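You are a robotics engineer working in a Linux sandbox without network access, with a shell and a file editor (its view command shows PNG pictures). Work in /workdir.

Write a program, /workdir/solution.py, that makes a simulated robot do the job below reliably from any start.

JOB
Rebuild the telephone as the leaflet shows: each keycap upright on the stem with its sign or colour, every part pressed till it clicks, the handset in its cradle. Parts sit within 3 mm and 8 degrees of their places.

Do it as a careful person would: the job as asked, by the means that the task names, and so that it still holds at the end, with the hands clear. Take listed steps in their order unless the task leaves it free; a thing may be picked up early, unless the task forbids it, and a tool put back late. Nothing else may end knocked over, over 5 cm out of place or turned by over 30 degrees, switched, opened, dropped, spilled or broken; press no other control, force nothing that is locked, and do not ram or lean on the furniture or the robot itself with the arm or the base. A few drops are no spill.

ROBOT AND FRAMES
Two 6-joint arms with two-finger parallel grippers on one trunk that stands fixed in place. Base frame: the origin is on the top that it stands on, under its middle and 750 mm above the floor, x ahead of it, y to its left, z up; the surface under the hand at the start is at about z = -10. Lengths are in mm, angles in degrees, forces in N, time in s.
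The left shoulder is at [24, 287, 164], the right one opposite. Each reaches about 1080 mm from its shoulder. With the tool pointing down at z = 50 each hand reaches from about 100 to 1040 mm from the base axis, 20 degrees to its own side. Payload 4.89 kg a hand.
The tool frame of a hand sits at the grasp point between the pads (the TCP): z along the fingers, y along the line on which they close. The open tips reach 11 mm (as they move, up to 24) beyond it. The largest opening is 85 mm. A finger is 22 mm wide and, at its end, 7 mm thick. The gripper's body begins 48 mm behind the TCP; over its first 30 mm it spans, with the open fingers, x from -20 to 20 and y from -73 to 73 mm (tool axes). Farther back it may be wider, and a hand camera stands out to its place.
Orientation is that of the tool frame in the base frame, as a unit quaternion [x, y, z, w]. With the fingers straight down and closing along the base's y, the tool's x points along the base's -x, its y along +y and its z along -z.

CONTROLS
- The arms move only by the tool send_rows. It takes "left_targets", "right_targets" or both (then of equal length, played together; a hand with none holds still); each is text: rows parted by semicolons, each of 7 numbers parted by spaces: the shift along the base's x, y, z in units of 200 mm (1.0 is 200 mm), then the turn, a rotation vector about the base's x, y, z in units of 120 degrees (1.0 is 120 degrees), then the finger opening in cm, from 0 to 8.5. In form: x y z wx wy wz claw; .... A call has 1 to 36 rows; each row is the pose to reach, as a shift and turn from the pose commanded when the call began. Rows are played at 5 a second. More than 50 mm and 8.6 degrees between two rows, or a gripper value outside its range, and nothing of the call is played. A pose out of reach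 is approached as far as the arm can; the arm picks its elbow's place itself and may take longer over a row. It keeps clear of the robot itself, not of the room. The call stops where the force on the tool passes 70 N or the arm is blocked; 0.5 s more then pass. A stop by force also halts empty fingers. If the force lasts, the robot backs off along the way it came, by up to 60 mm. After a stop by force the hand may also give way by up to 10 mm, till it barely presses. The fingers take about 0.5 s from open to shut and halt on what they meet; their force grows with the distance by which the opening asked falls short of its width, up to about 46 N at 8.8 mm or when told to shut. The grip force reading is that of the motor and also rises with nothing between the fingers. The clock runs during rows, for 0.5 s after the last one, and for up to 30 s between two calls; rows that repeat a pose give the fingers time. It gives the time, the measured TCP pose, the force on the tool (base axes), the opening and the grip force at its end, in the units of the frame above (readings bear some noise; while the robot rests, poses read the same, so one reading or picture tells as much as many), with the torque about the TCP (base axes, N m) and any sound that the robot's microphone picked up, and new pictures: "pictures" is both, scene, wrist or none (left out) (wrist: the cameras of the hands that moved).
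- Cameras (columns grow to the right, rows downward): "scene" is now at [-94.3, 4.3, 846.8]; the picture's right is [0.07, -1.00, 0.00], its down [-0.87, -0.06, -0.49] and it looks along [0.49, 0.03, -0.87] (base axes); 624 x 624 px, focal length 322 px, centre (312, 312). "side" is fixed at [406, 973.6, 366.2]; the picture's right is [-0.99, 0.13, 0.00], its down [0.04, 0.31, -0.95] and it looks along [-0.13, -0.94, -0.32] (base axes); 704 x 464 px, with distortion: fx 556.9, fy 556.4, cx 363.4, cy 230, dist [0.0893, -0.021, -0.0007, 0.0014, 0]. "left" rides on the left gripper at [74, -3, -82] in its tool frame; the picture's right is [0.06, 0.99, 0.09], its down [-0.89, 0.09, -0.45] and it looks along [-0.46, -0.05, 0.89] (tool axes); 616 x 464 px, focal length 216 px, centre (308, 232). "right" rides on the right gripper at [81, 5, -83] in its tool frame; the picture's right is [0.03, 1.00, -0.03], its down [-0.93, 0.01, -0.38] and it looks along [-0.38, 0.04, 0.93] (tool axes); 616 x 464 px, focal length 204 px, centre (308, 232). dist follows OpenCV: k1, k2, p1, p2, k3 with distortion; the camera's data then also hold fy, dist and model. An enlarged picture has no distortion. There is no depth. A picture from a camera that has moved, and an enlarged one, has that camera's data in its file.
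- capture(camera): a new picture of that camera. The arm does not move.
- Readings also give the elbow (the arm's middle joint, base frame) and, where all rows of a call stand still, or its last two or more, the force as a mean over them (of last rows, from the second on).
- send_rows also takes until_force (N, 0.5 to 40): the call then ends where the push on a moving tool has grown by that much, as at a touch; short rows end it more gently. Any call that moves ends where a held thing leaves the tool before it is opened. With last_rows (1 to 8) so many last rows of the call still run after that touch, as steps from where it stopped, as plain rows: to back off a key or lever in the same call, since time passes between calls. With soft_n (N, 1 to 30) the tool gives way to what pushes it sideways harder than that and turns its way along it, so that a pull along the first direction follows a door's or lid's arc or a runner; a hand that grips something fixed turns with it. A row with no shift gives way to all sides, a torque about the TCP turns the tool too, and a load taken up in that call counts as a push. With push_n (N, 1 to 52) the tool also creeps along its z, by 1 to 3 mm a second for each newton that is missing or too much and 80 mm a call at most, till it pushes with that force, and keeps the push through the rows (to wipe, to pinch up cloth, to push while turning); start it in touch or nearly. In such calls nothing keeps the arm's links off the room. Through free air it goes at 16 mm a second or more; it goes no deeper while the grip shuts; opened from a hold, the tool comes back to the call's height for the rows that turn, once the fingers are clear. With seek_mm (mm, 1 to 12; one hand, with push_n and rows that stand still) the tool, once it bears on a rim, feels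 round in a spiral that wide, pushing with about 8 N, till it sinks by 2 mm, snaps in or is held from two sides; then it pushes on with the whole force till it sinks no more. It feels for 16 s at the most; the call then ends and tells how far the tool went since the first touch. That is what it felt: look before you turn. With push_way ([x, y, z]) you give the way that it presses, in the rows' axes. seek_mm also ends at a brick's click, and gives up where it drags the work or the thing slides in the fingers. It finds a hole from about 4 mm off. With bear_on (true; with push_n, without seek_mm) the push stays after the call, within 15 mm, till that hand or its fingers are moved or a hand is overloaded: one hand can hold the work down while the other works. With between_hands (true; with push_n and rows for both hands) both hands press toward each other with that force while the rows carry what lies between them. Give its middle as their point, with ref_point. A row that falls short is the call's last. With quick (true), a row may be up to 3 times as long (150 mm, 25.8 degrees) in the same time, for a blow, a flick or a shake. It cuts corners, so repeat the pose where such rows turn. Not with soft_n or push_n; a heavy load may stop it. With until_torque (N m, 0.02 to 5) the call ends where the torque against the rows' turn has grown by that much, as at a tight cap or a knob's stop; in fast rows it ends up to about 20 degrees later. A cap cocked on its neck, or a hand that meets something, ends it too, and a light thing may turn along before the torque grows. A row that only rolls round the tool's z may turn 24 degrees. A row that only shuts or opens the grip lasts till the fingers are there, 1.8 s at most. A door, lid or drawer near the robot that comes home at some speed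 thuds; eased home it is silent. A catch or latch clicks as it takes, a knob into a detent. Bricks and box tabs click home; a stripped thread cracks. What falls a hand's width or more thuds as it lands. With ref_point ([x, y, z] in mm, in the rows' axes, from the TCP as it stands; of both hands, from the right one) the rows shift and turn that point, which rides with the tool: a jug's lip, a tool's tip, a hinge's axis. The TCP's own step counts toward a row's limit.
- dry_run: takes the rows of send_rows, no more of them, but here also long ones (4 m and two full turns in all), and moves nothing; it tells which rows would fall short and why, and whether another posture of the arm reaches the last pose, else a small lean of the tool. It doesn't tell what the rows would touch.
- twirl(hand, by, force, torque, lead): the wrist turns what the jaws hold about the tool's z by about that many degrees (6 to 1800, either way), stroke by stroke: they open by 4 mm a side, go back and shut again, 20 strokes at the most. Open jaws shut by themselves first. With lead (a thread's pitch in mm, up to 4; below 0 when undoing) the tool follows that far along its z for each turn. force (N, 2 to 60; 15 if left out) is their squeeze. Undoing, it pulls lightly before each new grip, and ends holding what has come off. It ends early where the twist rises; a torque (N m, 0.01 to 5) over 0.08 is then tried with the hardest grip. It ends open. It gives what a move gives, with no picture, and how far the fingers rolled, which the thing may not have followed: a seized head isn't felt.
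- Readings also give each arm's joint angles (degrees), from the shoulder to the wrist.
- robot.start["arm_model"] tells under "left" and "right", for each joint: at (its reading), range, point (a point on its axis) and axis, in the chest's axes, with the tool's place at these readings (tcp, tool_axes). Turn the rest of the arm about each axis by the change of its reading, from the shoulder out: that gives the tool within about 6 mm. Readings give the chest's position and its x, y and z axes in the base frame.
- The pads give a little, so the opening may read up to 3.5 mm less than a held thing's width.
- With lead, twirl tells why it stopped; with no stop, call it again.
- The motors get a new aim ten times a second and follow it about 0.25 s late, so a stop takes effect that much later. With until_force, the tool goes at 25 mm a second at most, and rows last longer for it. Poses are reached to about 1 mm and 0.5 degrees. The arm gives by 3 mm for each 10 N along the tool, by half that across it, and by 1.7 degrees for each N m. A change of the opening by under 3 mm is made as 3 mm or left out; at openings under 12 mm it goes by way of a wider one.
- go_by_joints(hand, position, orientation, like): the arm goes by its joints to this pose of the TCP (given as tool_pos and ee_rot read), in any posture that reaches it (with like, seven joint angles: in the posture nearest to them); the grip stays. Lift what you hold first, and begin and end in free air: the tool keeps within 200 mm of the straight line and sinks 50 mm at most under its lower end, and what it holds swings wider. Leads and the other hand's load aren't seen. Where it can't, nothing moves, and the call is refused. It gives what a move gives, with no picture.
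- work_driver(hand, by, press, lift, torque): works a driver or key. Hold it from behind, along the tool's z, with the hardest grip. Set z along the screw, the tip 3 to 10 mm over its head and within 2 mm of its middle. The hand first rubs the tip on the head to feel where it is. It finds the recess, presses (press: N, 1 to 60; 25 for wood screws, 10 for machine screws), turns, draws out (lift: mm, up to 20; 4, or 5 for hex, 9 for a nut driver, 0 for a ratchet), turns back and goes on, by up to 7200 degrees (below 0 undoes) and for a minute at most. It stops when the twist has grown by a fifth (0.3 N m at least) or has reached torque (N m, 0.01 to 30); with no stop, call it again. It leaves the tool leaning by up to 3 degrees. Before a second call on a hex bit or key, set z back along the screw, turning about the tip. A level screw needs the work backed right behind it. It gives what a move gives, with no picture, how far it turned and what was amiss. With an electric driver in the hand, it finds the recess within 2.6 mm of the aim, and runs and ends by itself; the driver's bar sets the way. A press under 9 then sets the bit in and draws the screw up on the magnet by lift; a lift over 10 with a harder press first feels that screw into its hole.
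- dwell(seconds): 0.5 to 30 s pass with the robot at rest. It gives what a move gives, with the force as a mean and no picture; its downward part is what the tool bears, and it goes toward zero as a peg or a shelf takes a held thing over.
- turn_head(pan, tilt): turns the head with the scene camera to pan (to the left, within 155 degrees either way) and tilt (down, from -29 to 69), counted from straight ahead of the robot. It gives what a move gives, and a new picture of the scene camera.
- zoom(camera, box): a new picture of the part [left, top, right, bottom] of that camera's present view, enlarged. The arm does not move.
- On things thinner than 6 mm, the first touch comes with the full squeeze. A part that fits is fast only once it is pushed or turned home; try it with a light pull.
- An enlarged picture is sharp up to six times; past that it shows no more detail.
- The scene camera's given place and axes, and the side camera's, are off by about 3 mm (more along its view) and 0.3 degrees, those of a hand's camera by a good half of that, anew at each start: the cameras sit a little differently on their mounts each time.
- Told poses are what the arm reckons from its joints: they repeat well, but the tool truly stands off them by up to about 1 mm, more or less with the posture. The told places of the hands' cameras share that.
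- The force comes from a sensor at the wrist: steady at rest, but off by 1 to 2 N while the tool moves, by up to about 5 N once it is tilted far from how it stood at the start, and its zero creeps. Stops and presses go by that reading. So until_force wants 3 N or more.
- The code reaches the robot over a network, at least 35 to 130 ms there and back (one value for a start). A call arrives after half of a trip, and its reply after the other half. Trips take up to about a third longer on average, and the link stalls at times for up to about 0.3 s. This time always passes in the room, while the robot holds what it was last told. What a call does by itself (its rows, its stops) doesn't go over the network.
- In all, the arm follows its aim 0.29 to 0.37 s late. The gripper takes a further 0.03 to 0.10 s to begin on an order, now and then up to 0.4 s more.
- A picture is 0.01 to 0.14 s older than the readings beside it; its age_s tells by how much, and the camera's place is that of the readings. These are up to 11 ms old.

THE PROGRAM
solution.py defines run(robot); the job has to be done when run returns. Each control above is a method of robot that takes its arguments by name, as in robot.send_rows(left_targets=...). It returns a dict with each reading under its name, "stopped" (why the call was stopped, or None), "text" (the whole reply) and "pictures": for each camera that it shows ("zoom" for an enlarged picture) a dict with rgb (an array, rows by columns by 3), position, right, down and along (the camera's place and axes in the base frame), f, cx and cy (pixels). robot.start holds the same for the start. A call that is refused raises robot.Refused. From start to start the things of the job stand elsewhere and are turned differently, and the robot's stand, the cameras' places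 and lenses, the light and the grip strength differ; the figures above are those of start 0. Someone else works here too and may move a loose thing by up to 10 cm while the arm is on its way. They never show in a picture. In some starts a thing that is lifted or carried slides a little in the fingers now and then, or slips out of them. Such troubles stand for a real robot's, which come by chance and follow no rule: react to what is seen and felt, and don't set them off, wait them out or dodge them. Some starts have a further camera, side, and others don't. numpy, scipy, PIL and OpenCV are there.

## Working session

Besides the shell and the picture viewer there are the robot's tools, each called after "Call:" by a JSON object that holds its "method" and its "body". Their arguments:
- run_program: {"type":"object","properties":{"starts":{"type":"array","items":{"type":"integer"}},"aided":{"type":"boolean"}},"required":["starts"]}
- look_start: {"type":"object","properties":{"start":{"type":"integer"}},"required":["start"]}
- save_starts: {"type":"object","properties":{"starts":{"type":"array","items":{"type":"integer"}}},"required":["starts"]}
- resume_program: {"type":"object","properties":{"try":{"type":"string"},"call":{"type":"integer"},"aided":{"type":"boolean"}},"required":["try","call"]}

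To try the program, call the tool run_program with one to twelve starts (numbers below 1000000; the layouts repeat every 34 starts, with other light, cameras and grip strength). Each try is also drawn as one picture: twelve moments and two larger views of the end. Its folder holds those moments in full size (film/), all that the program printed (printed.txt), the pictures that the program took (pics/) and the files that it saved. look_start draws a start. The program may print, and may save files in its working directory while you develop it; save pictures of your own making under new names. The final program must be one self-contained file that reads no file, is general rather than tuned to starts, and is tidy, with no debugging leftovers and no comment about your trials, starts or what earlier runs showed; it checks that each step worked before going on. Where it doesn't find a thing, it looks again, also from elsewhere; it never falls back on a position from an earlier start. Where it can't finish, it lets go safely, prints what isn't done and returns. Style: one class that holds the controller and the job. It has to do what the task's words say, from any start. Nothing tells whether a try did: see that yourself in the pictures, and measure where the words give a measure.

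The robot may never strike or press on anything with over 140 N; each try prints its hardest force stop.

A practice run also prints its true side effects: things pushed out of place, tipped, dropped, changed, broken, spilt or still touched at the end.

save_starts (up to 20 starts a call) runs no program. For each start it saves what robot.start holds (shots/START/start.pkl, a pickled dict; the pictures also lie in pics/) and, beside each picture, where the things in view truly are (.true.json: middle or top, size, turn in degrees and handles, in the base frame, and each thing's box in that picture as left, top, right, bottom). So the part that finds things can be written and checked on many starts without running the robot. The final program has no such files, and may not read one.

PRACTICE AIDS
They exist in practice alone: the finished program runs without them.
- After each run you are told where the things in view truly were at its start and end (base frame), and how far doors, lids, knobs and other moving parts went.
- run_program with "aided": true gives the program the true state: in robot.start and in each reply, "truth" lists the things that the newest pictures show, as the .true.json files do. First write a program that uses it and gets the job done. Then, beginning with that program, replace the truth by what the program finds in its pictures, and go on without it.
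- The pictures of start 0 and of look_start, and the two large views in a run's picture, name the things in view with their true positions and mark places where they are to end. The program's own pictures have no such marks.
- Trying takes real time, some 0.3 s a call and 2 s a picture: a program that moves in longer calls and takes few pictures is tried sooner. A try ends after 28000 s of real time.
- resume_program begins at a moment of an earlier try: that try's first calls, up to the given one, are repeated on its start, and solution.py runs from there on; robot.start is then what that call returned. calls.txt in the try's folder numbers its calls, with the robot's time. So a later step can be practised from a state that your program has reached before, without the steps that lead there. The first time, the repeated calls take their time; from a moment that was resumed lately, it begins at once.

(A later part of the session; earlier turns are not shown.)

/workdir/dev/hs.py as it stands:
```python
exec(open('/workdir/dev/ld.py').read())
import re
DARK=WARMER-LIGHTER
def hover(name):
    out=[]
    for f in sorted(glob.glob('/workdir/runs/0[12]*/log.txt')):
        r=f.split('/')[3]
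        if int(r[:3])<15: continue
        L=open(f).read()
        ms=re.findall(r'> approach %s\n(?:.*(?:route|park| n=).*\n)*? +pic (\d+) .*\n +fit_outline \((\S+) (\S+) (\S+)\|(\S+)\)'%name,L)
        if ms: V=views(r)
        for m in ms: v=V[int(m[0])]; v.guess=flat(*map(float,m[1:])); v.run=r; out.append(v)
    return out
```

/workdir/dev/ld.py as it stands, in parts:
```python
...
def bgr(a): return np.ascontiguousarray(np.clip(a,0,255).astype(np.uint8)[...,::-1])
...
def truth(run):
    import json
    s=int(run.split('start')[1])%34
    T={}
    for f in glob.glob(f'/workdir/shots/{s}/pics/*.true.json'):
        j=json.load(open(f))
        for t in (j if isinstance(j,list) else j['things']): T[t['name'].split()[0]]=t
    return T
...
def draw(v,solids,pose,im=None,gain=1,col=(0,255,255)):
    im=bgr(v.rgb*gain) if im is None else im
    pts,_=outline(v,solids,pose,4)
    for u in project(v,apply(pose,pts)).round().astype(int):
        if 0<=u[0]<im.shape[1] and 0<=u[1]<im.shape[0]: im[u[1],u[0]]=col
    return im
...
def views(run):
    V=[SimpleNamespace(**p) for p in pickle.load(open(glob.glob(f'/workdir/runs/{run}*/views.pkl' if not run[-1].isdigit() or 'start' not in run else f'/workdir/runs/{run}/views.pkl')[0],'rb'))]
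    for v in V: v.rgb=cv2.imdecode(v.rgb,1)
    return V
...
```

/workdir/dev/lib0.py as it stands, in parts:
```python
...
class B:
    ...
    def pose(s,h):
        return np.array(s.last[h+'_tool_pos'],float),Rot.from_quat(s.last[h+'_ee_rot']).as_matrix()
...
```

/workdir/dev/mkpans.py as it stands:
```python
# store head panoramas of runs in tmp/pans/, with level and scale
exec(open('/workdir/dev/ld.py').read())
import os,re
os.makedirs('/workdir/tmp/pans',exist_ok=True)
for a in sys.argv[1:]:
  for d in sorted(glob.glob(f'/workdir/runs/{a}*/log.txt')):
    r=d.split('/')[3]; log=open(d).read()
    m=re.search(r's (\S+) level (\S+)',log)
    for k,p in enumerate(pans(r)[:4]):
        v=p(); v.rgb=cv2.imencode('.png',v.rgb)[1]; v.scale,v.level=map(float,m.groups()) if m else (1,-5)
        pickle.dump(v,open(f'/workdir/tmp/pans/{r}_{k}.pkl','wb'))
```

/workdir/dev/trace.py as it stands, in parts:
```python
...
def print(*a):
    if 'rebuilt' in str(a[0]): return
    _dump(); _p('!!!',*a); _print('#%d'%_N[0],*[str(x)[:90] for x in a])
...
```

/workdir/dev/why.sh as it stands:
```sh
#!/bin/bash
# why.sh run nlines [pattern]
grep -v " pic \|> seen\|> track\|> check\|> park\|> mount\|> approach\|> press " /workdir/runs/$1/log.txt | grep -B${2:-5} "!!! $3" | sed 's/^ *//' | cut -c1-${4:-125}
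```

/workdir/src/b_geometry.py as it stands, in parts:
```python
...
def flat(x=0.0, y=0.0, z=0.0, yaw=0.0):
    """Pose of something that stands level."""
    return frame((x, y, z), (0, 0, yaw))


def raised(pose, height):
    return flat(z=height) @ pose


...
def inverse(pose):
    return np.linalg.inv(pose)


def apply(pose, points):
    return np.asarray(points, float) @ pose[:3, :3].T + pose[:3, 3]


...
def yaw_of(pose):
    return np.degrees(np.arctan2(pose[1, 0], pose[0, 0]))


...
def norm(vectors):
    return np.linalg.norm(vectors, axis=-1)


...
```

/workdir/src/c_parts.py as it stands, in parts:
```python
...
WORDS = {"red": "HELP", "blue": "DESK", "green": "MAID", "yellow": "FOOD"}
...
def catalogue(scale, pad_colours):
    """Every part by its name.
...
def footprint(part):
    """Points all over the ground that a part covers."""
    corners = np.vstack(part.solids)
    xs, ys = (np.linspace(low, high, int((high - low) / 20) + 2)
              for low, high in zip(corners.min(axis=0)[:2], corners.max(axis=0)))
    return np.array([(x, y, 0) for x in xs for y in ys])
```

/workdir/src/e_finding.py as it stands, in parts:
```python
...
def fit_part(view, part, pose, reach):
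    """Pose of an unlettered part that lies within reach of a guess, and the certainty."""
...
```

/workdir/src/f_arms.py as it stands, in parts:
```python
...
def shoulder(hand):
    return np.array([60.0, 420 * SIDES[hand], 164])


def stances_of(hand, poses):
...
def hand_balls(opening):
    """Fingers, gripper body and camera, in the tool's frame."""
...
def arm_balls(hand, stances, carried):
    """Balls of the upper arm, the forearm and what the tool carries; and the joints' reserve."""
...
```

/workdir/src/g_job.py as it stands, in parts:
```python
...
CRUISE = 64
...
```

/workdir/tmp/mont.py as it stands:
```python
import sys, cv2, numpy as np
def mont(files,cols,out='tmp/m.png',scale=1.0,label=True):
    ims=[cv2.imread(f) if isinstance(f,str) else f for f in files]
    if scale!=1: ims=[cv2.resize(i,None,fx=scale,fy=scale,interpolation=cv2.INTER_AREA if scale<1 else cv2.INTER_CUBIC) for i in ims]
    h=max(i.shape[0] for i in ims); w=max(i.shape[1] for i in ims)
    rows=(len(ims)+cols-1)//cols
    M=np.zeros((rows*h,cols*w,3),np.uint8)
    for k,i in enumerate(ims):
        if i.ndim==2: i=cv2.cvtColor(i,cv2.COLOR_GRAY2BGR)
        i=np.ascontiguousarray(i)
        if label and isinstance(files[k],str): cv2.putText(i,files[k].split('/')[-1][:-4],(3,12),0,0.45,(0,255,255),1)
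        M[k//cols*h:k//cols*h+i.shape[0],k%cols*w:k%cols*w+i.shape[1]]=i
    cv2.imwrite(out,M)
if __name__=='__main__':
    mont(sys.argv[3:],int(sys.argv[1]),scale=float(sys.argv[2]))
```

Call:
{"method": "run_program", "body": {"starts": [3,4,6,7,8,17,18,19], "aided": true}}

```text
start 3: the program ran to its end; ended at 642 s after 429 calls; force stops 0; side effects: none; picture: runs/022_start3/film.png
truly, at the start (base frame, mm): telephone base middle [322.0, 10.0, 15.0], turned -95.0 degrees; washed handset middle [233.0, 432.0, 12.0], turned -65.0 degrees; one keycap middle [281.0, -230.0, 2.0], turned -86.0 degrees; two keycap middle [454.0, -244.0, 2.0], turned -18.0 degrees; three keycap middle [328.0, 150.0, 2.0], turned -174.0 degrees; four keycap middle [231.0, -127.0, 2.0], turned 85.0 degrees; five keycap middle [306.0, -157.0, 2.0], turned 20.0 degrees; six keycap middle [269.0, 164.0, 2.0], turned -162.0 degrees; seven keycap middle [113.0, -94.0, 2.0], turned -118.0 degrees; eight keycap middle [392.0, 293.0, 2.0], turned 47.0 degrees; nine keycap middle [174.0, -124.0, 2.0], turned 62.0 degrees; star keycap middle [127.0, 78.0, 2.0], turned -20.0 degrees; zero keycap middle [311.0, 203.0, 2.0], turned 47.0 degrees; hash keycap middle [227.0, 302.0, 2.0], turned -86.0 degrees; help keycap middle [149.0, 246.0, 2.0], turned -42.0 degrees; reception keycap middle [135.0, -46.0, 2.0], turned -111.0 degrees
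truly, at the end (base frame, mm): telephone base middle [321.0, 11.0, 15.0], turned -95.0 degrees; washed handset middle [273.0, 180.0, 12.0], turned -90.0 degrees; one keycap middle [319.0, 6.0, 33.0], turned -93.0 degrees; two keycap middle [316.0, -24.0, 33.0], turned -95.0 degrees; three keycap middle [314.0, -55.0, 33.0], turned -95.0 degrees; four keycap middle [295.0, 8.0, 33.0], turned -95.0 degrees; five keycap middle [292.0, -22.0, 33.0], turned -95.0 degrees; six keycap middle [289.0, -53.0, 33.0], turned -94.0 degrees; seven keycap middle [271.0, 10.0, 33.0], turned -95.0 degrees; eight keycap middle [268.0, -20.0, 33.0], turned -95.0 degrees; nine keycap middle [265.0, -50.0, 33.0], turned -95.0 degrees; star keycap middle [246.0, 13.0, 33.0], turned -97.0 degrees; zero keycap middle [244.0, -18.0, 33.0], turned -95.0 degrees; hash keycap middle [241.0, -48.0, 33.0], turned 85.0 degrees; help keycap middle [377.0, 11.0, 33.0], turned -95.0 degrees; reception keycap middle [375.0, -16.0, 33.0], turned -96.0 degrees
#93 DESK: the fingers did not close on it squarely
#359 handset: it does not slip onto its seat
#375 handset: it does not slip onto its seat
#390 handset: it does not slip onto its seat
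#406 handset: it does not slip onto its seat
#422 handset: it does not slip onto its seat
#429 Not mounted: handset.
seated 19 t=642 real=624 cpu=29

start 4: the program ran to its end; ended at 503 s after 360 calls; force stops 0; side effects: none; picture: runs/022_start4/film.png
truly, at the start (base frame, mm): telephone base middle [297.0, 10.0, 16.0], turned 15.0 degrees; washed handset middle [231.0, 369.0, 13.0], turned -91.0 degrees; one keycap middle [256.0, -358.0, 2.0], turned -78.0 degrees; two keycap middle [431.0, -270.0, 2.0], turned -143.0 degrees; three keycap middle [247.0, 199.0, 2.0], turned 23.0 degrees; four keycap middle [429.0, 263.0, 2.0], turned 129.0 degrees; five keycap middle [224.0, 148.0, 2.0], turned -175.0 degrees; six keycap middle [197.0, 256.0, 2.0], turned -19.0 degrees; seven keycap middle [153.0, -46.0, 2.0], turned -128.0 degrees; eight keycap middle [150.0, -155.0, 2.0], turned 68.0 degrees; nine keycap middle [393.0, 181.0, 2.0], turned -7.0 degrees; star keycap middle [321.0, -205.0, 2.0], turned 50.0 degrees; zero keycap middle [310.0, -170.0, 2.0], turned -43.0 degrees; hash keycap middle [135.0, 19.0, 2.0], turned -82.0 degrees; help keycap middle [11.0, 99.0, 2.0], turned -15.0 degrees; reception keycap middle [169.0, 206.0, 2.0], turned 48.0 degrees
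truly, at the end (base frame, mm): telephone base middle [298.0, 9.0, 16.0], turned 14.0 degrees; washed handset middle [226.0, -9.0, 46.0], turned 14.0 degrees; one keycap middle [304.0, 8.0, 35.0], turned 14.0 degrees; two keycap middle [336.0, 16.0, 35.0], turned 14.0 degrees; three keycap middle [368.0, 23.0, 35.0], turned 14.0 degrees; four keycap middle [310.0, -18.0, 35.0], turned 13.0 degrees; five keycap middle [342.0, -10.0, 35.0], turned 13.0 degrees; six keycap middle [374.0, -2.0, 35.0], turned 14.0 degrees; seven keycap middle [316.0, -44.0, 35.0], turned 14.0 degrees; eight keycap middle [348.0, -36.0, 35.0], turned 14.0 degrees; nine keycap middle [381.0, -28.0, 35.0], turned 14.0 degrees; star keycap middle [322.0, -69.0, 35.0], turned 13.0 degrees; zero keycap middle [355.0, -61.0, 35.0], turned 14.0 degrees; hash keycap middle [387.0, -54.0, 35.0], turned 14.0 degrees; help keycap middle [279.0, 66.0, 35.0], turned 14.0 degrees; reception keycap middle [307.0, 73.0, 35.0], turned 14.0 degrees
#339 handset: it does not slip onto its seat
seated 20 t=503 real=501 cpu=23

start 6: the program ran to its end; ended at 525 s after 357 calls; force stops 0; side effects: none; picture: runs/022_start6/film.png
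truly, at the start (base frame, mm): telephone base middle [341.0, -48.0, 16.0], turned -84.0 degrees; washed handset middle [257.0, 311.0, 13.0], turned -72.0 degrees; one keycap middle [316.0, 226.0, 3.0], turned 110.0 degrees; two keycap middle [364.0, -256.0, 3.0], turned 19.0 degrees; three keycap middle [264.0, -280.0, 3.0], turned 98.0 degrees; four keycap middle [284.0, 193.0, 3.0], turned -37.0 degrees; five keycap middle [253.0, 139.0, 3.0], turned -39.0 degrees; six keycap middle [423.0, 357.0, 3.0], turned 147.0 degrees; seven keycap middle [129.0, -82.0, 3.0], turned -100.0 degrees; eight keycap middle [321.0, -261.0, 3.0], turned -161.0 degrees; nine keycap middle [141.0, -330.0, 3.0], turned 82.0 degrees; star keycap middle [303.0, -200.0, 3.0], turned 129.0 degrees; zero keycap middle [57.0, 246.0, 3.0], turned -63.0 degrees; hash keycap middle [204.0, 117.0, 3.0], turned -90.0 degrees; help keycap middle [369.0, 146.0, 3.0], turned 16.0 degrees; reception keycap middle [147.0, 29.0, 3.0], turned -113.0 degrees
truly, at the end (base frame, mm): telephone base middle [339.0, -46.0, 16.0], turned -85.0 degrees; washed handset middle [333.0, 21.0, 43.0], turned -84.0 degrees; one keycap middle [338.0, -51.0, 33.0], turned -84.0 degrees; two keycap middle [340.0, -81.0, 33.0], turned -84.0 degrees; three keycap middle [343.0, -110.0, 33.0], turned -85.0 degrees; four keycap middle [314.0, -53.0, 33.0], turned -85.0 degrees; five keycap middle [317.0, -83.0, 33.0], turned -85.0 degrees; six keycap middle [319.0, -112.0, 33.0], turned -84.0 degrees; seven keycap middle [290.0, -55.0, 33.0], turned -84.0 degrees; eight keycap middle [293.0, -85.0, 33.0], turned -85.0 degrees; nine keycap middle [296.0, -115.0, 33.0], turned -84.0 degrees; star keycap middle [267.0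, -57.0, 33.0], turned -84.0 degrees; hash keycap middle [272.0, -117.0, 33.0], turned -84.0 degrees; help keycap middle [393.0, -37.0, 33.0], turned -85.0 degrees; reception keycap middle [395.0, -63.0, 33.0], turned -84.0 degrees; housekeeping keycap middle [397.0, -89.0, 33.0], turned -85.0 degrees
#292 face plate: it has slid in the fingers
seated 20 t=525 real=525 cpu=25

start 7: the program ran to its end; ended at 629 s after 417 calls; force stops 1, the hardest at 70 N; side effects: none; picture: runs/022_start7/film.png
truly, at the start (base frame, mm): telephone base middle [312.0, -13.0, 15.0], turned -90.0 degrees; washed handset middle [241.0, 355.0, 12.0], turned -10.0 degrees; one keycap middle [298.0, 185.0, 1.0], turned -152.0 degrees; two keycap middle [247.0, -277.0, 1.0], turned 174.0 degrees; three keycap middle [439.0, 161.0, 1.0], turned 53.0 degrees; four keycap middle [208.0, 200.0, 1.0], turned 107.0 degrees; five keycap middle [94.0, -244.0, 1.0], turned -41.0 degrees; six keycap middle [137.0, -221.0, 1.0], turned -8.0 degrees; seven keycap middle [323.0, 387.0, 1.0], turned 94.0 degrees; eight keycap middle [112.0, -66.0, 1.0], turned -89.0 degrees; nine keycap middle [339.0, -238.0, 1.0], turned 132.0 degrees; star keycap middle [323.0, 236.0, 1.0], turned 61.0 degrees; zero keycap middle [132.0, 230.0, 1.0], turned 51.0 degrees; hash keycap middle [455.0, -165.0, 1.0], turned 159.0 degrees; help keycap middle [97.0, 107.0, 1.0], turned 167.0 degrees; reception keycap middle [29.0, 106.0, 1.0], turned -140.0 degrees
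truly, at the end (base frame, mm): telephone base middle [310.0, -14.0, 15.0], turned -90.0 degrees; washed handset middle [312.0, 63.0, 46.0], turned -90.0 degrees; one keycap middle [308.0, -19.0, 35.0], turned -90.0 degrees; two keycap middle [308.0, -53.0, 35.0], turned -90.0 degrees; three keycap middle [308.0, -88.0, 35.0], turned -90.0 degrees; four keycap middle [281.0, -19.0, 35.0], turned -90.0 degrees; five keycap middle [281.0, -53.0, 35.0], turned -91.0 degrees; six keycap middle [281.0, -88.0, 35.0], turned -89.0 degrees; seven keycap middle [253.0, -19.0, 35.0], turned -90.0 degrees; eight keycap middle [253.0, -53.0, 35.0], turned -90.0 degrees; nine keycap middle [253.0, -88.0, 35.0], turned -90.0 degrees; star keycap middle [226.0, -19.0, 35.0], turned -90.0 degrees; zero keycap middle [226.0, -53.0, 35.0], turned -89.0 degrees; hash keycap middle [226.0, -88.0, 35.0], turned 90.0 degrees; help keycap middle [373.0, -8.0, 35.0], turned -90.0 degrees; reception keycap middle [373.0, -38.0, 35.0], turned -90.0 degrees
#120 6: the fingers did not close on it squarely
#163 1: it has slid in the fingers
#278 0: it has slid in the fingers
#321 8: it has slid in the fingers
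#350 face plate: it has slid in the fingers
seated 20 t=629 real=631 cpu=29

start 8: the program ran to its end; ended at 527 s after 359 calls; force stops 0; side effects: none; picture: runs/022_start8/film.png
truly, at the start (base frame, mm): telephone base middle [343.0, -14.0, 14.0], turned 8.0 degrees; washed handset middle [299.0, 376.0, 11.0], turned 172.0 degrees; one keycap middle [375.0, -315.0, 0.0], turned -127.0 degrees; two keycap middle [101.0, 70.0, 0.0], turned -26.0 degrees; three keycap middle [368.0, -275.0, 0.0], turned 18.0 degrees; four keycap middle [371.0, 164.0, 0.0], turned -19.0 degrees; five keycap middle [301.0, 203.0, 0.0], turned -100.0 degrees; six keycap middle [157.0, 116.0, 0.0], turned -8.0 degrees; seven keycap middle [221.0, -326.0, 0.0], turned -49.0 degrees; eight keycap middle [129.0, 39.0, 0.0], turned 86.0 degrees; nine keycap middle [282.0, -338.0, 0.0], turned 8.0 degrees; star keycap middle [431.0, 424.0, 0.0], turned -134.0 degrees; zero keycap middle [182.0, -97.0, 0.0], turned 154.0 degrees; hash keycap middle [28.0, 180.0, 0.0], turned 37.0 degrees; help keycap middle [221.0, -284.0, 0.0], turned 176.0 degrees; reception keycap middle [130.0, -176.0, 0.0], turned 84.0 degrees
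truly, at the end (base frame, mm): telephone base middle [345.0, -14.0, 14.0], turned 8.0 degrees; washed handset middle [270.0, -24.0, 45.0], turned -172.0 degrees; one keycap middle [351.0, -16.0, 34.0], turned 8.0 degrees; two keycap middle [385.0, -11.0, 34.0], turned 8.0 degrees; three keycap middle [418.0, -7.0, 34.0], turned 8.0 degrees; four keycap middle [355.0, -43.0, 34.0], turned 8.0 degrees; five keycap middle [388.0, -38.0, 34.0], turned 7.0 degrees; six keycap middle [422.0, -34.0, 34.0], turned 9.0 degrees; seven keycap middle [358.0, -70.0, 34.0], turned 8.0 degrees; eight keycap middle [392.0, -65.0, 34.0], turned 8.0 degrees; nine keycap middle [426.0, -61.0, 34.0], turned 7.0 degrees; star keycap middle [362.0, -96.0, 34.0], turned 7.0 degrees; zero keycap middle [395.0, -92.0, 34.0], turned -172.0 degrees; hash keycap middle [429.0, -87.0, 34.0], turned -172.0 degrees; help keycap middle [332.0, 46.0, 34.0], turned 7.0 degrees; reception keycap middle [361.0, 50.0, 34.0], turned 8.0 degrees
#105 4: the fingers did not close on it squarely
seated 20 t=527 real=545 cpu=26

start 17: the program ran to its end; ended at 507 s after 347 calls; force stops 0; side effects: none; picture: runs/022_start17/film.png
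truly, at the start (base frame, mm): telephone base middle [314.0, -77.0, 13.0], turned -98.0 degrees; washed handset middle [316.0, 403.0, 10.0], turned -27.0 degrees; one keycap middle [396.0, 304.0, 0.0], turned -180.0 degrees; two keycap middle [49.0, -272.0, 0.0], turned -154.0 degrees; three keycap middle [290.0, -239.0, 0.0], turned -169.0 degrees; four keycap middle [306.0, 257.0, 0.0], turned 147.0 degrees; five keycap middle [383.0, -221.0, 0.0], turned -19.0 degrees; six keycap middle [493.0, -235.0, 0.0], turned -127.0 degrees; seven keycap middle [151.0, -180.0, 0.0], turned -65.0 degrees; eight keycap middle [223.0, 285.0, 0.0], turned -103.0 degrees; nine keycap middle [246.0, 245.0, 0.0], turned -139.0 degrees; star keycap middle [135.0, 51.0, 0.0], turned -47.0 degrees; zero keycap middle [454.0, 143.0, 0.0], turned 78.0 degrees; hash keycap middle [336.0, -207.0, 0.0], turned -170.0 degrees; help keycap middle [93.0, -132.0, 0.0], turned -18.0 degrees; reception keycap middle [37.0, -108.0, 0.0], turned 17.0 degrees
truly, at the end (base frame, mm): telephone base middle [311.0, -77.0, 13.0], turned -98.0 degrees; washed handset middle [321.0, -8.0, 40.0], turned -98.0 degrees; one keycap middle [309.0, -81.0, 30.0], turned -98.0 degrees; two keycap middle [304.0, -111.0, 30.0], turned -98.0 degrees; three keycap middle [300.0, -141.0, 30.0], turned -98.0 degrees; four keycap middle [285.0, -78.0, 30.0], turned -98.0 degrees; five keycap middle [280.0, -108.0, 30.0], turned -98.0 degrees; six keycap middle [276.0, -138.0, 30.0], turned -98.0 degrees; seven keycap middle [261.0, -75.0, 30.0], turned -98.0 degrees; eight keycap middle [257.0, -105.0, 30.0], turned -97.0 degrees; nine keycap middle [252.0, -135.0, 30.0], turned -98.0 degrees; star keycap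 middle [237.0, -71.0, 30.0], turned -99.0 degrees; zero keycap middle [233.0, -101.0, 30.0], turned -98.0 degrees; hash keycap middle [228.0, -131.0, 30.0], turned 82.0 degrees; help keycap middle [366.0, -80.0, 30.0], turned -98.0 degrees; reception keycap middle [363.0, -106.0, 30.0], turned -97.0 degrees
seated 20 t=507 real=511 cpu=25

start 18: the program ran to its end; ended at 551 s after 372 calls; force stops 0; side effects: none; picture: runs/022_start18/film.png
truly, at the start (base frame, mm): telephone base middle [383.0, -83.0, 19.0], turned -94.0 degrees; washed handset middle [146.0, 231.0, 16.0], turned 111.0 degrees; one keycap middle [170.0, -56.0, 5.0], turned -66.0 degrees; two keycap middle [420.0, 250.0, 5.0], turned 141.0 degrees; three keycap middle [190.0, -387.0, 5.0], turned 57.0 degrees; four keycap middle [394.0, -270.0, 5.0], turned -120.0 degrees; five keycap middle [400.0, 120.0, 5.0], turned 3.0 degrees; six keycap middle [235.0, 89.0, 5.0], turned 93.0 degrees; seven keycap middle [408.0, -314.0, 5.0], turned 59.0 degrees; eight keycap middle [545.0, -277.0, 5.0], turned 171.0 degrees; nine keycap middle [311.0, 248.0, 5.0], turned -116.0 degrees; star keycap middle [313.0, -347.0, 5.0], turned -68.0 degrees; zero keycap middle [132.0, -29.0, 5.0], turned -100.0 degrees; hash keycap middle [221.0, -364.0, 5.0], turned 166.0 degrees; help keycap middle [319.0, -310.0, 5.0], turned 178.0 degrees; reception keycap middle [75.0, 41.0, 5.0], turned -6.0 degrees
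truly, at the end (base frame, mm): telephone base middle [376.0, -114.0, 19.0], turned -99.0 degrees; washed handset middle [389.0, -41.0, 49.0], turned 81.0 degrees; one keycap middle [373.0, -118.0, 38.0], turned -99.0 degrees; two keycap middle [368.0, -150.0, 38.0], turned -99.0 degrees; three keycap middle [363.0, -183.0, 38.0], turned -100.0 degrees; four keycap middle [348.0, -114.0, 38.0], turned -99.0 degrees; five keycap middle [342.0, -146.0, 38.0], turned -100.0 degrees; six keycap middle [337.0, -178.0, 38.0], turned -99.0 degrees; seven keycap middle [322.0, -110.0, 38.0], turned -99.0 degrees; eight keycap middle [317.0, -142.0, 38.0], turned -100.0 degrees; nine keycap middle [311.0, -174.0, 38.0], turned -100.0 degrees; star keycap middle [296.0, -106.0, 38.0], turned -100.0 degrees; zero keycap middle [291.0, -138.0, 38.0], turned -99.0 degrees; hash keycap middle [286.0, -170.0, 38.0], turned -100.0 degrees; help keycap middle [435.0, -118.0, 38.0], turned -99.0 degrees; reception keycap middle [431.0, -146.0, 38.0], turned -99.0 degrees
#200 *: the telephone is not where it was
seated 20 t=551 real=567 cpu=29

start 19: the program ran to its end; ended at 516 s after 342 calls; force stops 0; side effects: none; picture: runs/022_start19/film.png
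truly, at the start (base frame, mm): telephone base middle [279.0, -4.0, 17.0], turned -92.0 degrees; washed handset middle [268.0, 454.0, 15.0], turned -100.0 degrees; one keycap middle [198.0, 151.0, 5.0], turned 13.0 degrees; two keycap middle [60.0, -115.0, 5.0], turned 115.0 degrees; three keycap middle [405.0, -263.0, 5.0], turned 4.0 degrees; four keycap middle [92.0, -149.0, 5.0], turned -160.0 degrees; five keycap middle [191.0, -159.0, 5.0], turned -92.0 degrees; six keycap middle [8.0, -209.0, 5.0], turned -9.0 degrees; seven keycap middle [90.0, 161.0, 5.0], turned -102.0 degrees; eight keycap middle [99.0, -312.0, 5.0], turned -38.0 degrees; nine keycap middle [169.0, 225.0, 5.0], turned -25.0 degrees; star keycap middle [421.0, 114.0, 5.0], turned -100.0 degrees; zero keycap middle [45.0, 191.0, 5.0], turned -64.0 degrees; hash keycap middle [138.0, 37.0, 5.0], turned -80.0 degrees; help keycap middle [53.0, -193.0, 5.0], turned -121.0 degrees; reception keycap middle [245.0, 194.0, 5.0], turned 57.0 degrees
truly, at the end (base frame, mm): telephone base middle [279.0, -3.0, 17.0], turned -92.0 degrees; washed handset middle [281.0, 63.0, 44.0], turned -92.0 degrees; one keycap middle [277.0, -8.0, 35.0], turned -91.0 degrees; two keycap middle [276.0, -38.0, 35.0], turned -92.0 degrees; three keycap middle [275.0, -67.0, 35.0], turned -92.0 degrees; four keycap middle [253.0, -7.0, 35.0], turned -92.0 degrees; five keycap middle [252.0, -37.0, 35.0], turned -92.0 degrees; six keycap middle [251.0, -66.0, 35.0], turned -91.0 degrees; seven keycap middle [230.0, -7.0, 35.0], turned -91.0 degrees; eight keycap middle [229.0, -36.0, 35.0], turned -91.0 degrees; nine keycap middle [228.0, -66.0, 35.0], turned -92.0 degrees; star keycap middle [206.0, -6.0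, 35.0], turned -93.0 degrees; zero keycap middle [205.0, -35.0, 35.0], turned -92.0 degrees; hash keycap middle [204.0, -65.0, 35.0], turned -92.0 degrees; help keycap middle [332.0, -1.0, 35.0], turned -92.0 degrees; reception keycap middle [332.0, -26.0, 35.0], turned -92.0 degrees
seated 20 t=516 real=511 cpu=34
```

```bash
cd /workdir && python dev/mkpans.py 022; dev/why.sh 022_start3 13 handset 125 | tail -46; echo; grep -B12 -A6 "70" runs/022_start7/log.txt | grep -B12 -A6 "stopped.* 70" | grep -v " pic " | cut -c1-200
```

```text
!!! handset: it does not slip onto its seat
--
< approach right w 30.5 lean -15 cost 12.8 direct True
> pick
#384 t=544.7 r n=6 [319.1, 180.0, 36.2] F [0.5, 0.2, 1.6] w 39.5   
#385 t=546.0 r n=2 [319.1, 179.9, 36.4] F [0.3, -0.1, 2.2] w 30.4   
< seen_grip (6.8 0.0 39.4|-90.0) d0.0
#386 t=547.7 r n=5 [319.1, 179.5, 160.4] F [0.5, 0.2, -0.2] w 30.4   
< pick held (6.8 0.0 39.4|-90.0)
> insert
#387 t=549.4 r n=5 [372.1, 75.2, 160.4] F [0.4, 0.6, 0.1] w 30.4   
< seen_grip (6.8 0.0 39.4|-90.0) d0.0
fit_outline (316.7 -24.4 27.1|-94.9) d(0.0 0.1 0.0|0.0) 1.00
#389 t=551.0 r n=4 [323.8, 79.2, 160.6] F [0.9, 0.6, -0.1] w 30.4   
#390 t=555.5 r n=18 [324.0, 79.6, 74.7] F [0.6, 0.2, 1.9] w 30.4  stopped in row 18 (right hand): the force on the tool chang
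!!! handset: it does not slip onto its seat
--
< approach left w 30.5 lean -0 cost 1.1 direct True
> pick
#400 t=580.7 l n=6 [347.5, 179.8, 37.0] F [-0.6, -0.5, 0.9] w 40.1   
#401 t=582.0 l n=2 [347.5, 179.8, 37.1] F [0.0, -0.2, 1.0] w 30.4   
< seen_grip (0.0 -0.0 40.5|-90.0) d0.0
#402 t=583.8 l n=5 [346.9, 179.8, 160.1] F [-0.1, 0.0, -0.9] w 30.4   
< pick held (0.0 -0.0 40.5|-90.0)
> insert
#403 t=585.5 l n=5 [377.6, 74.5, 160.4] F [-0.5, 0.7, -0.1] w 30.4   
< seen_grip (0.0 -0.0 40.5|-90.0) d0.0
fit_outline (316.2 -23.8 27.1|-95.2) d(-0.6 -0.6 0.0|-0.3) 1.00
#405 t=587.1 l n=4 [327.1, 79.6, 161.0] F [0.2, -0.2, -0.6] w 30.4   
#406 t=591.5 l n=18 [327.5, 79.2, 75.3] F [-0.4, 0.3, 0.8] w 30.4  stopped in row 18 (left hand): the force on the tool chang
!!! handset: it does not slip onto its seat
--
> pick
#415 t=608.5 l n=6 [259.9, 179.9, 36.7] F [-0.3, 0.2, 0.8] w 39.5   
#416 t=609.9 l n=2 [259.9, 179.9, 36.8] F [-0.8, 0.0, 1.1] w 30.4   
< seen_grip (-0.5 0.0 40.2|-90.0) d0.0
#417 t=611.6 l n=5 [259.8, 180.2, 160.3] F [-0.5, 0.1, -1.2] w 30.4   
< pick held (-0.5 0.0 40.2|-90.0)
> insert
#418 t=616.3 l n=20 [278.1, 97.1, 161.0] F [0.0, 0.2, -0.8] w 30.4   
#419 t=618.0 l n=5 [278.7, 83.9, 160.2] F [-0.3, 0.4, -0.8] w 30.4   
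< seen_grip (-0.5 0.0 40.2|-90.0) d0.0
fit_outline (315.9 -23.6 27.1|-95.2) d(-0.2 -0.3 0.0|-0.0) 1.00
#421 t=619.6 l n=4 [328.2, 79.7, 160.4] F [-0.8, 0.0, -0.4] w 30.4   
#422 t=624.1 l n=18 [328.1, 79.4, 74.8] F [-0.1, -0.4, 0.8] w 30.4  stopped in row 18 (left hand): the force on the tool chan
!!! handset: it does not slip onto its seat

  < seen_grip (-0.4 0.5 28.7|-90.5) d0.6
      #276 t=395.3 r n=3 [131.6, 229.3, 86.1] F [-0.4, -0.2, -0.4] w 19.2   
  < pick held (-0.4 0.5 28.7|-90.5)
  > insert
      #277 t=400.2 r n=20 [226.1, -54.3, 86.5] F [0.2, 0.5, 0.0] w 19.2   
  > seen_grip
  < seen_grip (0.2 -0.1 28.7|-90.0) d0.8
!!! 0: it has slid in the fingers
  > set_down
      #279 t=402.3 r n=5 [139.3, -120.5, 86.6] F [0.4, 0.7, 0.7] w 19.2   
      #280 t=404.1 r n=5 [139.4, -120.3, 36.5] F [0.1, -0.2, 1.2] w 19.2   
      #281 t=407.0 r n=5 [139.4, -120.4, 22.6] F [-0.6, -0.1, 0.6] w 19.2  stopped in row 5 (right hand): the force on the tool passed its limit at 70 N (the readings are from after the stop); the com
      #282 t=409.5 r n=2 [139.5, -120.7, 23.5] F [0.4, 0.4, 0.5] w 23.3   
      #283 t=411.0 r n=3 [139.6, -120.7, 88.0] F [0.6, -0.5, 0.2] w 23.3   
  > mount 0
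  > approach 0
      #284 t=412.6 r n=3 [140.0, -120.0, 87.6] F [0.4, -0.6, 0.3] w 28.1   
```

```bash
cd /workdir && for r in runs/021_* runs/022_*; do echo "$r: $(sed -n '/> mount handset/,$p' $r/log.txt | grep -A40 "> track_phone" | grep -m4 " n=" | sed 's/.*n=[0-9]* //; s/ w .*stopped.*/ S/; s/ w .*//; s/ F \[.*, / F/' | tr '\n' ' ')"; done; cat > tmp/h1.py <<'E'
exec(open('/workdir/dev/hs.py').read())
ims=[]
for v in hover('handset'):
    if 'washed' not in v.truth or v.run<'020': continue
    P=catalogue(v.scale,list(WORDS))['handset']; pose,c=fit_part(v,P,v.guess,14)
    t=v.truth['washed']; T=flat(*t['centre'][:2],pose[2,3],t['yaw'])
    d=inverse(pose)@T
    print(v.run,'%.2f'%c,d[:2,3].round(1),'%.1f'%((yaw_of(d)+90)%180-90),'cam',apply(inverse(pose),v.pose[:3,3]).round(), 'dz %.1f'%(t['centre'][2]-pose[2,3]-17*v.scale))
    if v.run in('022_start3','022_start4'): ims.append(draw(v,P.solids,pose,gain=1.6))
mont(ims[:6],3,scale=0.8)
E
python tmp/h1.py
```

```text
runs/021_start10: [309.5, -40.6, 141.2] F-1.4] [309.6, -40.4, 71.1] F-1.5] [310.2, -39.5, 70.3] F25.1] [309.2, -40.8, 70.3] F0.1] 
runs/021_start11: 
runs/021_start12: [261.1, -52.9, 144.3] F-0.4] [260.9, -52.8, 73.6] F-1.0] [261.3, -51.8, 72.6] F23.6] [261.3, -51.7, 72.5] F31.7] 
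runs/021_start13: 
runs/021_start14: [299.1, -13.2, 138.4] F-0.7] [299.0, -13.6, 68.8] F-0.8] [299.4, -13.5, 67.4] F20.7] [299.4, -13.4, 67.3] F27.3] 
runs/021_start15: [322.0, 45.9, 143.7] F-0.5] [322.0, 46.1, 72.2] F0.3] [322.5, 45.6, 71.7] F24.4] [322.5, 45.5, 71.5] F28.6] 
runs/021_start16: 
runs/021_start9: [303.2, 36.0, 143.5] F-0.8] [303.7, 36.3, 72.5] F-0.3] [304.1, 37.2, 71.4] F24.6] [304.2, 37.3, 71.3] F23.8] 
runs/022_start17: [320.3, -8.3, 157.8] F-0.7] [320.6, -8.1, 65.8] F-0.5] [320.6, -8.1, 65.8] F0.6] [320.2, -8.6, 159.6] F0.1] 
runs/022_start18: [389.0, -41.5, 164.5] F-2.0] [388.8, -40.6, 73.7] F-1.3] [388.8, -40.7, 73.7] F0.0] [388.2, -40.9, 165.2] F-0.5] 
runs/022_start19: [284.0, 62.8, 163.0] F-0.7] [284.1, 62.5, 70.0] F-0.4] [284.1, 62.5, 69.9] F0.9] [284.0, 62.7, 164.6] F-0.1] 
runs/022_start3: [327.5, 78.8, 161.5] F-0.5] [328.0, 79.0, 116.5] F-0.3] S [327.8, 79.1, 149.4] F-0.5] [319.9, 179.9, 161.1] F-0.5] 
runs/022_start4: [226.9, -9.0, 160.9] F-2.3] [227.2, -9.5, 101.9] F-2.4] S [226.8, -9.6, 148.7] F-2.7] [139.8, -90.4, 160.9] F-2.3] 
runs/022_start6: [333.3, 21.8, 161.7] F-1.1] [333.4, 21.0, 69.0] F-0.7] [333.3, 20.9, 68.9] F0.2] [333.0, 20.7, 163.0] F-0.9] 
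runs/022_start7: [311.6, 62.1, 160.1] F-1.6] [311.2, 63.1, 71.3] F-0.5] [311.2, 63.1, 71.2] F0.3] [310.9, 62.7, 161.1] F-0.8] 
runs/022_start8: [269.4, -24.8, 158.7] F-1.0] [270.2, -24.6, 70.8] F-0.9] [270.1, -24.7, 70.8] F0.6] [269.9, -24.8, 160.2] F-0.2] 
020_start3 0.96 [-0.3  0.4] 0.4 cam [ -1. -82. 188.] dz -0.7
020_start3 1.00 [0.2 0.1] -0.2 cam [ -0.  93. 189.] dz -0.7
020_start3 1.00 [-0.3 -0.1] -0.1 cam [ -1.  82. 188.] dz -0.7
020_start3 1.00 [-0.2  0.7] -0.5 cam [ -1. -81. 189.] dz -0.7
020_start4 0.95 [0.  1.1] -0.5 cam [ -2. -81. 187.] dz 0.6
020_start4 0.96 [0.1 0.9] -0.5 cam [ -2. -81. 187.] dz 0.6
020_start5 1.00 [ 0.5 -0.1] 0.2 cam [  5.  76. 187.] dz -1.2
020_start6 1.00 [-0.3 -0.4] -0.2 cam [ -7. -74. 184.] dz -0.9
020_start6 1.00 [-0.6  0.1] -0.2 cam [ -4. -71. 184.] dz -0.9
020_start6 0.99 [-0.3  0. ] -0.4 cam [  1.  73. 184.] dz -0.9
020_start7 0.99 [ 0.  -0.1] -0.4 cam [  0.  80. 189.] dz -0.4
020_start8 0.99 [-1.2  0.4] -0.2 cam [  6.  70. 184.] dz -0.5
021_start10 1.00 [0.1 0.9] 0.4 cam [  4.  83. 189.] dz 0.2
021_start12 1.00 [ 0.2 -0.7] -0.0 cam [ -0. -80. 184.] dz 0.2
021_start14 1.00 [-0.  -1.1] 0.5 cam [ -4.  79. 190.] dz 1.1
021_start15 1.00 [0.7 0.1] 0.4 cam [-10.  80. 190.] dz -0.1
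021_start9 0.99 [-0.4  0.8] -0.5 cam [  2.  78. 194.] dz -0.9
022_start17 1.00 [-0.1  0.6] -0.3 cam [ -2.  78. 184.] dz -0.2
022_start18 0.99 [-0. -0.] 0.0 cam [  1.  78. 192.] dz -0.4
022_start19 1.00 [0.1 0.1] 0.7 cam [ -2.  53. 201.] dz -0.7
022_start3 0.96 [-0.5  0.5] 0.4 cam [ -1. -80. 188.] dz -0.8
022_start3 0.87 [  0.3 -13.5] -0.0 cam [ -1. -81. 188.] dz -0.8
022_start3 0.87 [ -0.3 -15.7] -0.2 cam [  -0. -108.  164.] dz -0.8
022_start3 0.88 [ -0.1 -13.5] 0.2 cam [  1. -73. 183.] dz -0.8
022_start3 0.88 [  0.  -13.4] 0.2 cam [  1. -76. 184.] dz -0.8
022_start4 0.95 [-0.2  0.7] -0.3 cam [ -2. -79. 188.] dz -0.0
022_start4 0.97 [-0.4  0.9] -0.1 cam [ -5. -82. 188.] dz -0.0
022_start6 0.99 [ 0. -0.] -0.2 cam [ -7. -72. 185.] dz -1.2
022_start7 0.99 [ 0.1 -0.4] -0.3 cam [  1.  80. 188.] dz -0.1
022_start8 1.00 [-1.   0.3] -0.3 cam [  7.  71. 184.] dz -0.1
```

View /workdir/tmp/m.png

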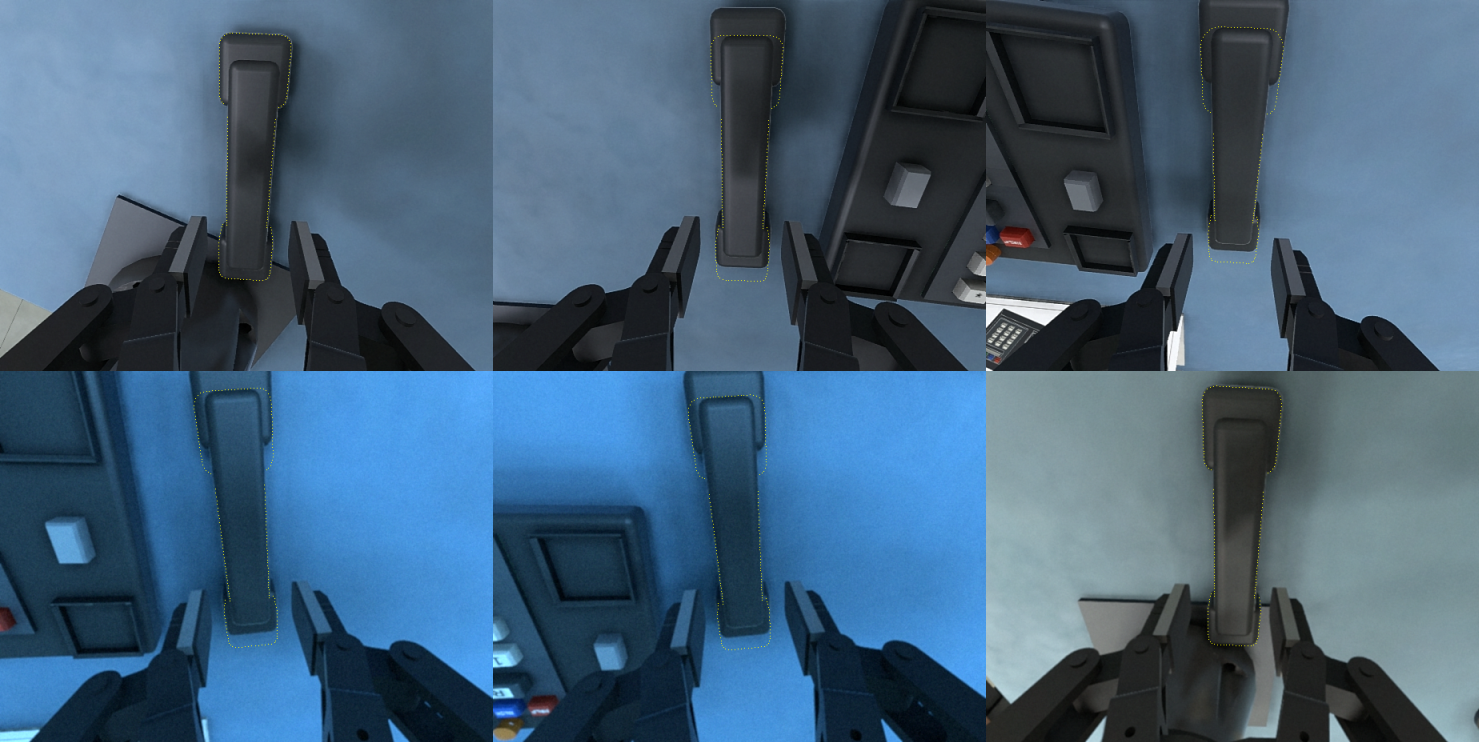

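```bash
cd /workdir && cat > tmp/h2.py <<'E'
exec(open('/workdir/dev/ld.py').read())
import re
for f in sorted(glob.glob('runs/02*/log.txt')):
    r=f.split('/')[1]; L=open(f).read(); V=None
    for nm in('face plate','handset'):
      for blk in L.split('> mount ')[1:]:
        if not blk.startswith(nm) or '> insert' not in blk: continue
        a,b=blk.split('> insert')[:2]
        k=int(re.findall(r'pic (\d+)',a.split('> pick')[-2])[-1])
        V=V or views(r); v=V[k]
        P=catalogue(v.scale,list(WORDS))[nm]
        pose=flat(*map(float,re.findall(r'fit_outline \((\S+) (\S+) (\S+)\|(\S+)\)',a.split('> pick')[-2])[-1]))
        tool=raised(v.tool,-CRUISE); fp=footprint(P)+(0,0,P.height if nm=='handset' else 3)
        pts=apply(pose,fp); top=float(re.findall(r'n=\d+ \[.*?, .*?, (.*?)\]',a)[-1])-tool[2,3]
        m=[]
        for h in np.linspace(0,top,12):
            st=stances_of(v.hand,raised(tool,h)); up,lo,_,_=arm_balls(v.hand,st,hand_balls(20))
            balls=np.vstack([up[0],np.linspace([*shoulder(v.hand),62],up[0,0],4)])
            m.append((norm(pts[:,None]+(0,0,h)-balls[:,:3])-balls[:,3]).min())
        print(r,nm,v.hand,'room %.0f'%min(m),re.findall(r'seen_grip .* (d\S+)',b)[:1],re.findall('!!! .*: (.*)',b)[:1])
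E
python tmp/h2.py | awk '{ if ($0 ~ /it /|| $0 ~ /room (-|[0-9] |[0-5][0-9] )/) print }'
```

```text
020_start3 handset right room 418 ['d0.0'] ['it does not slip onto its seat']
020_start3 handset right room 471 ['d0.0'] ['the telephone is not where it was']
020_start5 face plate left room 486 [] ['it has slid in the fingers']
020_start6 handset right room 476 ['d0.0'] ['it does not slip onto its seat']
020_start6 handset right room 442 ['d0.0'] ['the telephone is not where it was']
020_start7 face plate right room 93 [] ['it has slid in the fingers']
021_start10 face plate right room 54 ['d0.2'] []
021_start15 face plate right room 58 ['d0.5'] []
022_start19 handset left room 53 ['d0.0'] []
022_start3 handset right room 410 ['d0.0'] ['it does not slip onto its seat']
022_start3 handset right room 460 ['d0.0'] ['it does not slip onto its seat']
022_start3 handset right room 481 ['d0.0'] ['it does not slip onto its seat']
022_start3 handset left room 192 ['d0.0'] ['it does not slip onto its seat']
022_start3 handset left room 128 ['d0.0'] ['it does not slip onto its seat']
022_start4 handset right room 466 ['d0.0'] ['it does not slip onto its seat']
022_start6 face plate left room 429 [] ['it has slid in the fingers']
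022_start7 face plate right room 83 [] ['it has slid in the fingers']
```

```bash
cd /workdir && for r in 022_start3 022_start4 020_start6 022_start6; do sed -n '/> mount handset/,$p' runs/$r/log.txt | grep -v "seen_grip\|> pick\|fit_out\|> appr\|< pick" | head -14 | cut -c1-110 | sed 's/^ *//'; done; cat > tmp/h3.py <<'E'
exec(open('/workdir/dev/ld.py').read())
ims=[]
for r in ('022_start3','022_start4','020_start6','022_start6'):
    ims+=[bgr(v.rgb*1.5) for v in views(r) if v.held and v.held[0]=='handset'][:1]
for r in ('022_start6','022_start7','020_start5','020_start7'):
    ims+=[bgr(v.rgb*1.5) for v in views(r) if v.held and v.held[0]=='face plate'][1:2]
mont(ims,4,scale=0.6)
E
python tmp/h3.py
```

```text
> mount handset
#350 t=482.0 r n=20 [337.1, 286.2, 96.6] F [0.5, 0.1, 0.3] w 39.5   
#351 t=484.9 r n=11 [232.2, 430.4, 100.4] F [0.5, -0.2, 0.7] w 39.5   
pic 83 #352
< approach right w 30.5 lean -0 cost 19.0 direct True
#353 t=487.1 r n=6 [233.4, 433.0, 36.9] F [0.0, 0.3, 0.5] w 39.5   
#354 t=488.6 r n=2 [233.3, 432.9, 37.0] F [0.1, 0.0, 0.6] w 30.4   
#355 t=490.3 r n=5 [233.0, 432.8, 161.0] F [0.3, 0.1, -0.6] w 30.8   
> insert
#356 t=493.2 r n=11 [277.7, 83.4, 161.1] F [0.3, 0.6, -0.4] w 30.4   
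> track_phone handset
pic 84 #357
#358 t=494.8 r n=4 [327.5, 78.8, 161.5] F [0.2, 0.2, -0.5] w 30.4   
#359 t=497.6 r n=18 [328.0, 79.0, 116.5] F [0.2, 0.1, -0.3] w 30.4  stopped in row 11 (right hand): the 
> mount handset
> park
#330 t=440.8 l n=19 [-74.1, 174.7, 704.9] F [0.0, 0.4, 0.1] w 20.3   
route via 1
#331 t=446.5 r n=23 [229.3, 370.8, 100.3] F [-0.9, 0.0, -1.1] w 42.3   
pic 82 #332
< approach right w 33.1 lean -0 cost 2.7 direct True
#333 t=448.5 r n=6 [231.8, 369.2, 36.7] F [-0.8, -0.4, -0.8] w 42.3   
#334 t=449.7 r n=2 [231.7, 369.2, 36.9] F [-1.0, -1.0, 0.0] w 33.2   
#335 t=451.3 r n=5 [231.8, 369.3, 160.5] F [-2.0, -0.3, -1.1] w 33.2   
> insert
#336 t=454.4 r n=12 [213.7, 39.3, 160.7] F [-1.1, -0.5, -1.8] w 33.2   
> track_phone handset
pic 83 #337
> mount handset
#345 t=522.7 r n=17 [259.0, 308.2, 101.6] F [0.2, 0.3, -0.5] w 39.3   
pic 88 #346
< approach right w 29.8 lean -0 cost 1.8 direct True
#347 t=524.8 r n=6 [256.8, 311.3, 37.7] F [0.4, 0.9, -0.2] w 39.3   
#348 t=526.0 r n=2 [256.8, 311.1, 37.8] F [0.0, 1.3, -0.2] w 29.6   
#349 t=527.7 r n=5 [256.9, 310.6, 142.1] F [0.3, 0.7, -1.3] w 29.6   
> insert
#350 t=530.4 r n=10 [278.6, 18.2, 141.7] F [0.5, 1.3, -0.9] w 29.6   
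> track_phone handset
pic 89 #351
#352 t=531.9 r n=4 [324.8, 25.9, 141.5] F [-0.1, 0.7, -1.0] w 29.6   
#353 t=535.8 r n=15 [324.3, 26.1, 73.9] F [0.1, 0.7, -1.1] w 29.6  stopped in row 15 (right hand): the f
#354 t=553.1 r n=2 [322.5, 25.0, 72.0] F [-6.5, 1.7, 7.0] w 29.6   {'the right tool went since the first
> mount handset
#343 t=499.0 r n=17 [257.8, 307.8, 101.7] F [0.4, 0.4, -0.2] w 38.7   
pic 86 #344
< approach right w 29.9 lean -0 cost 1.8 direct True
#345 t=501.0 r n=6 [256.9, 311.1, 37.8] F [-0.1, 0.4, 0.3] w 38.7   
#346 t=502.3 r n=2 [256.9, 311.1, 37.8] F [-0.5, 0.7, -0.2] w 29.6   
#347 t=503.9 r n=5 [256.7, 310.7, 162.4] F [0.3, 1.2, -0.8] w 29.6   
> insert
#348 t=506.6 r n=10 [283.7, 17.3, 161.3] F [0.1, 1.4, -1.5] w 29.6   
> track_phone handset
pic 87 #349
#350 t=508.2 r n=4 [333.3, 21.8, 161.7] F [-0.1, 0.3, -1.1] w 29.6   
#351 t=512.8 r n=19 [333.4, 21.0, 69.0] F [0.3, 1.4, -0.7] w 29.6   
#352 t=514.0 r n=2 [333.3, 20.9, 68.9] F [0.3, 1.3, 0.2] w 33.5   
```

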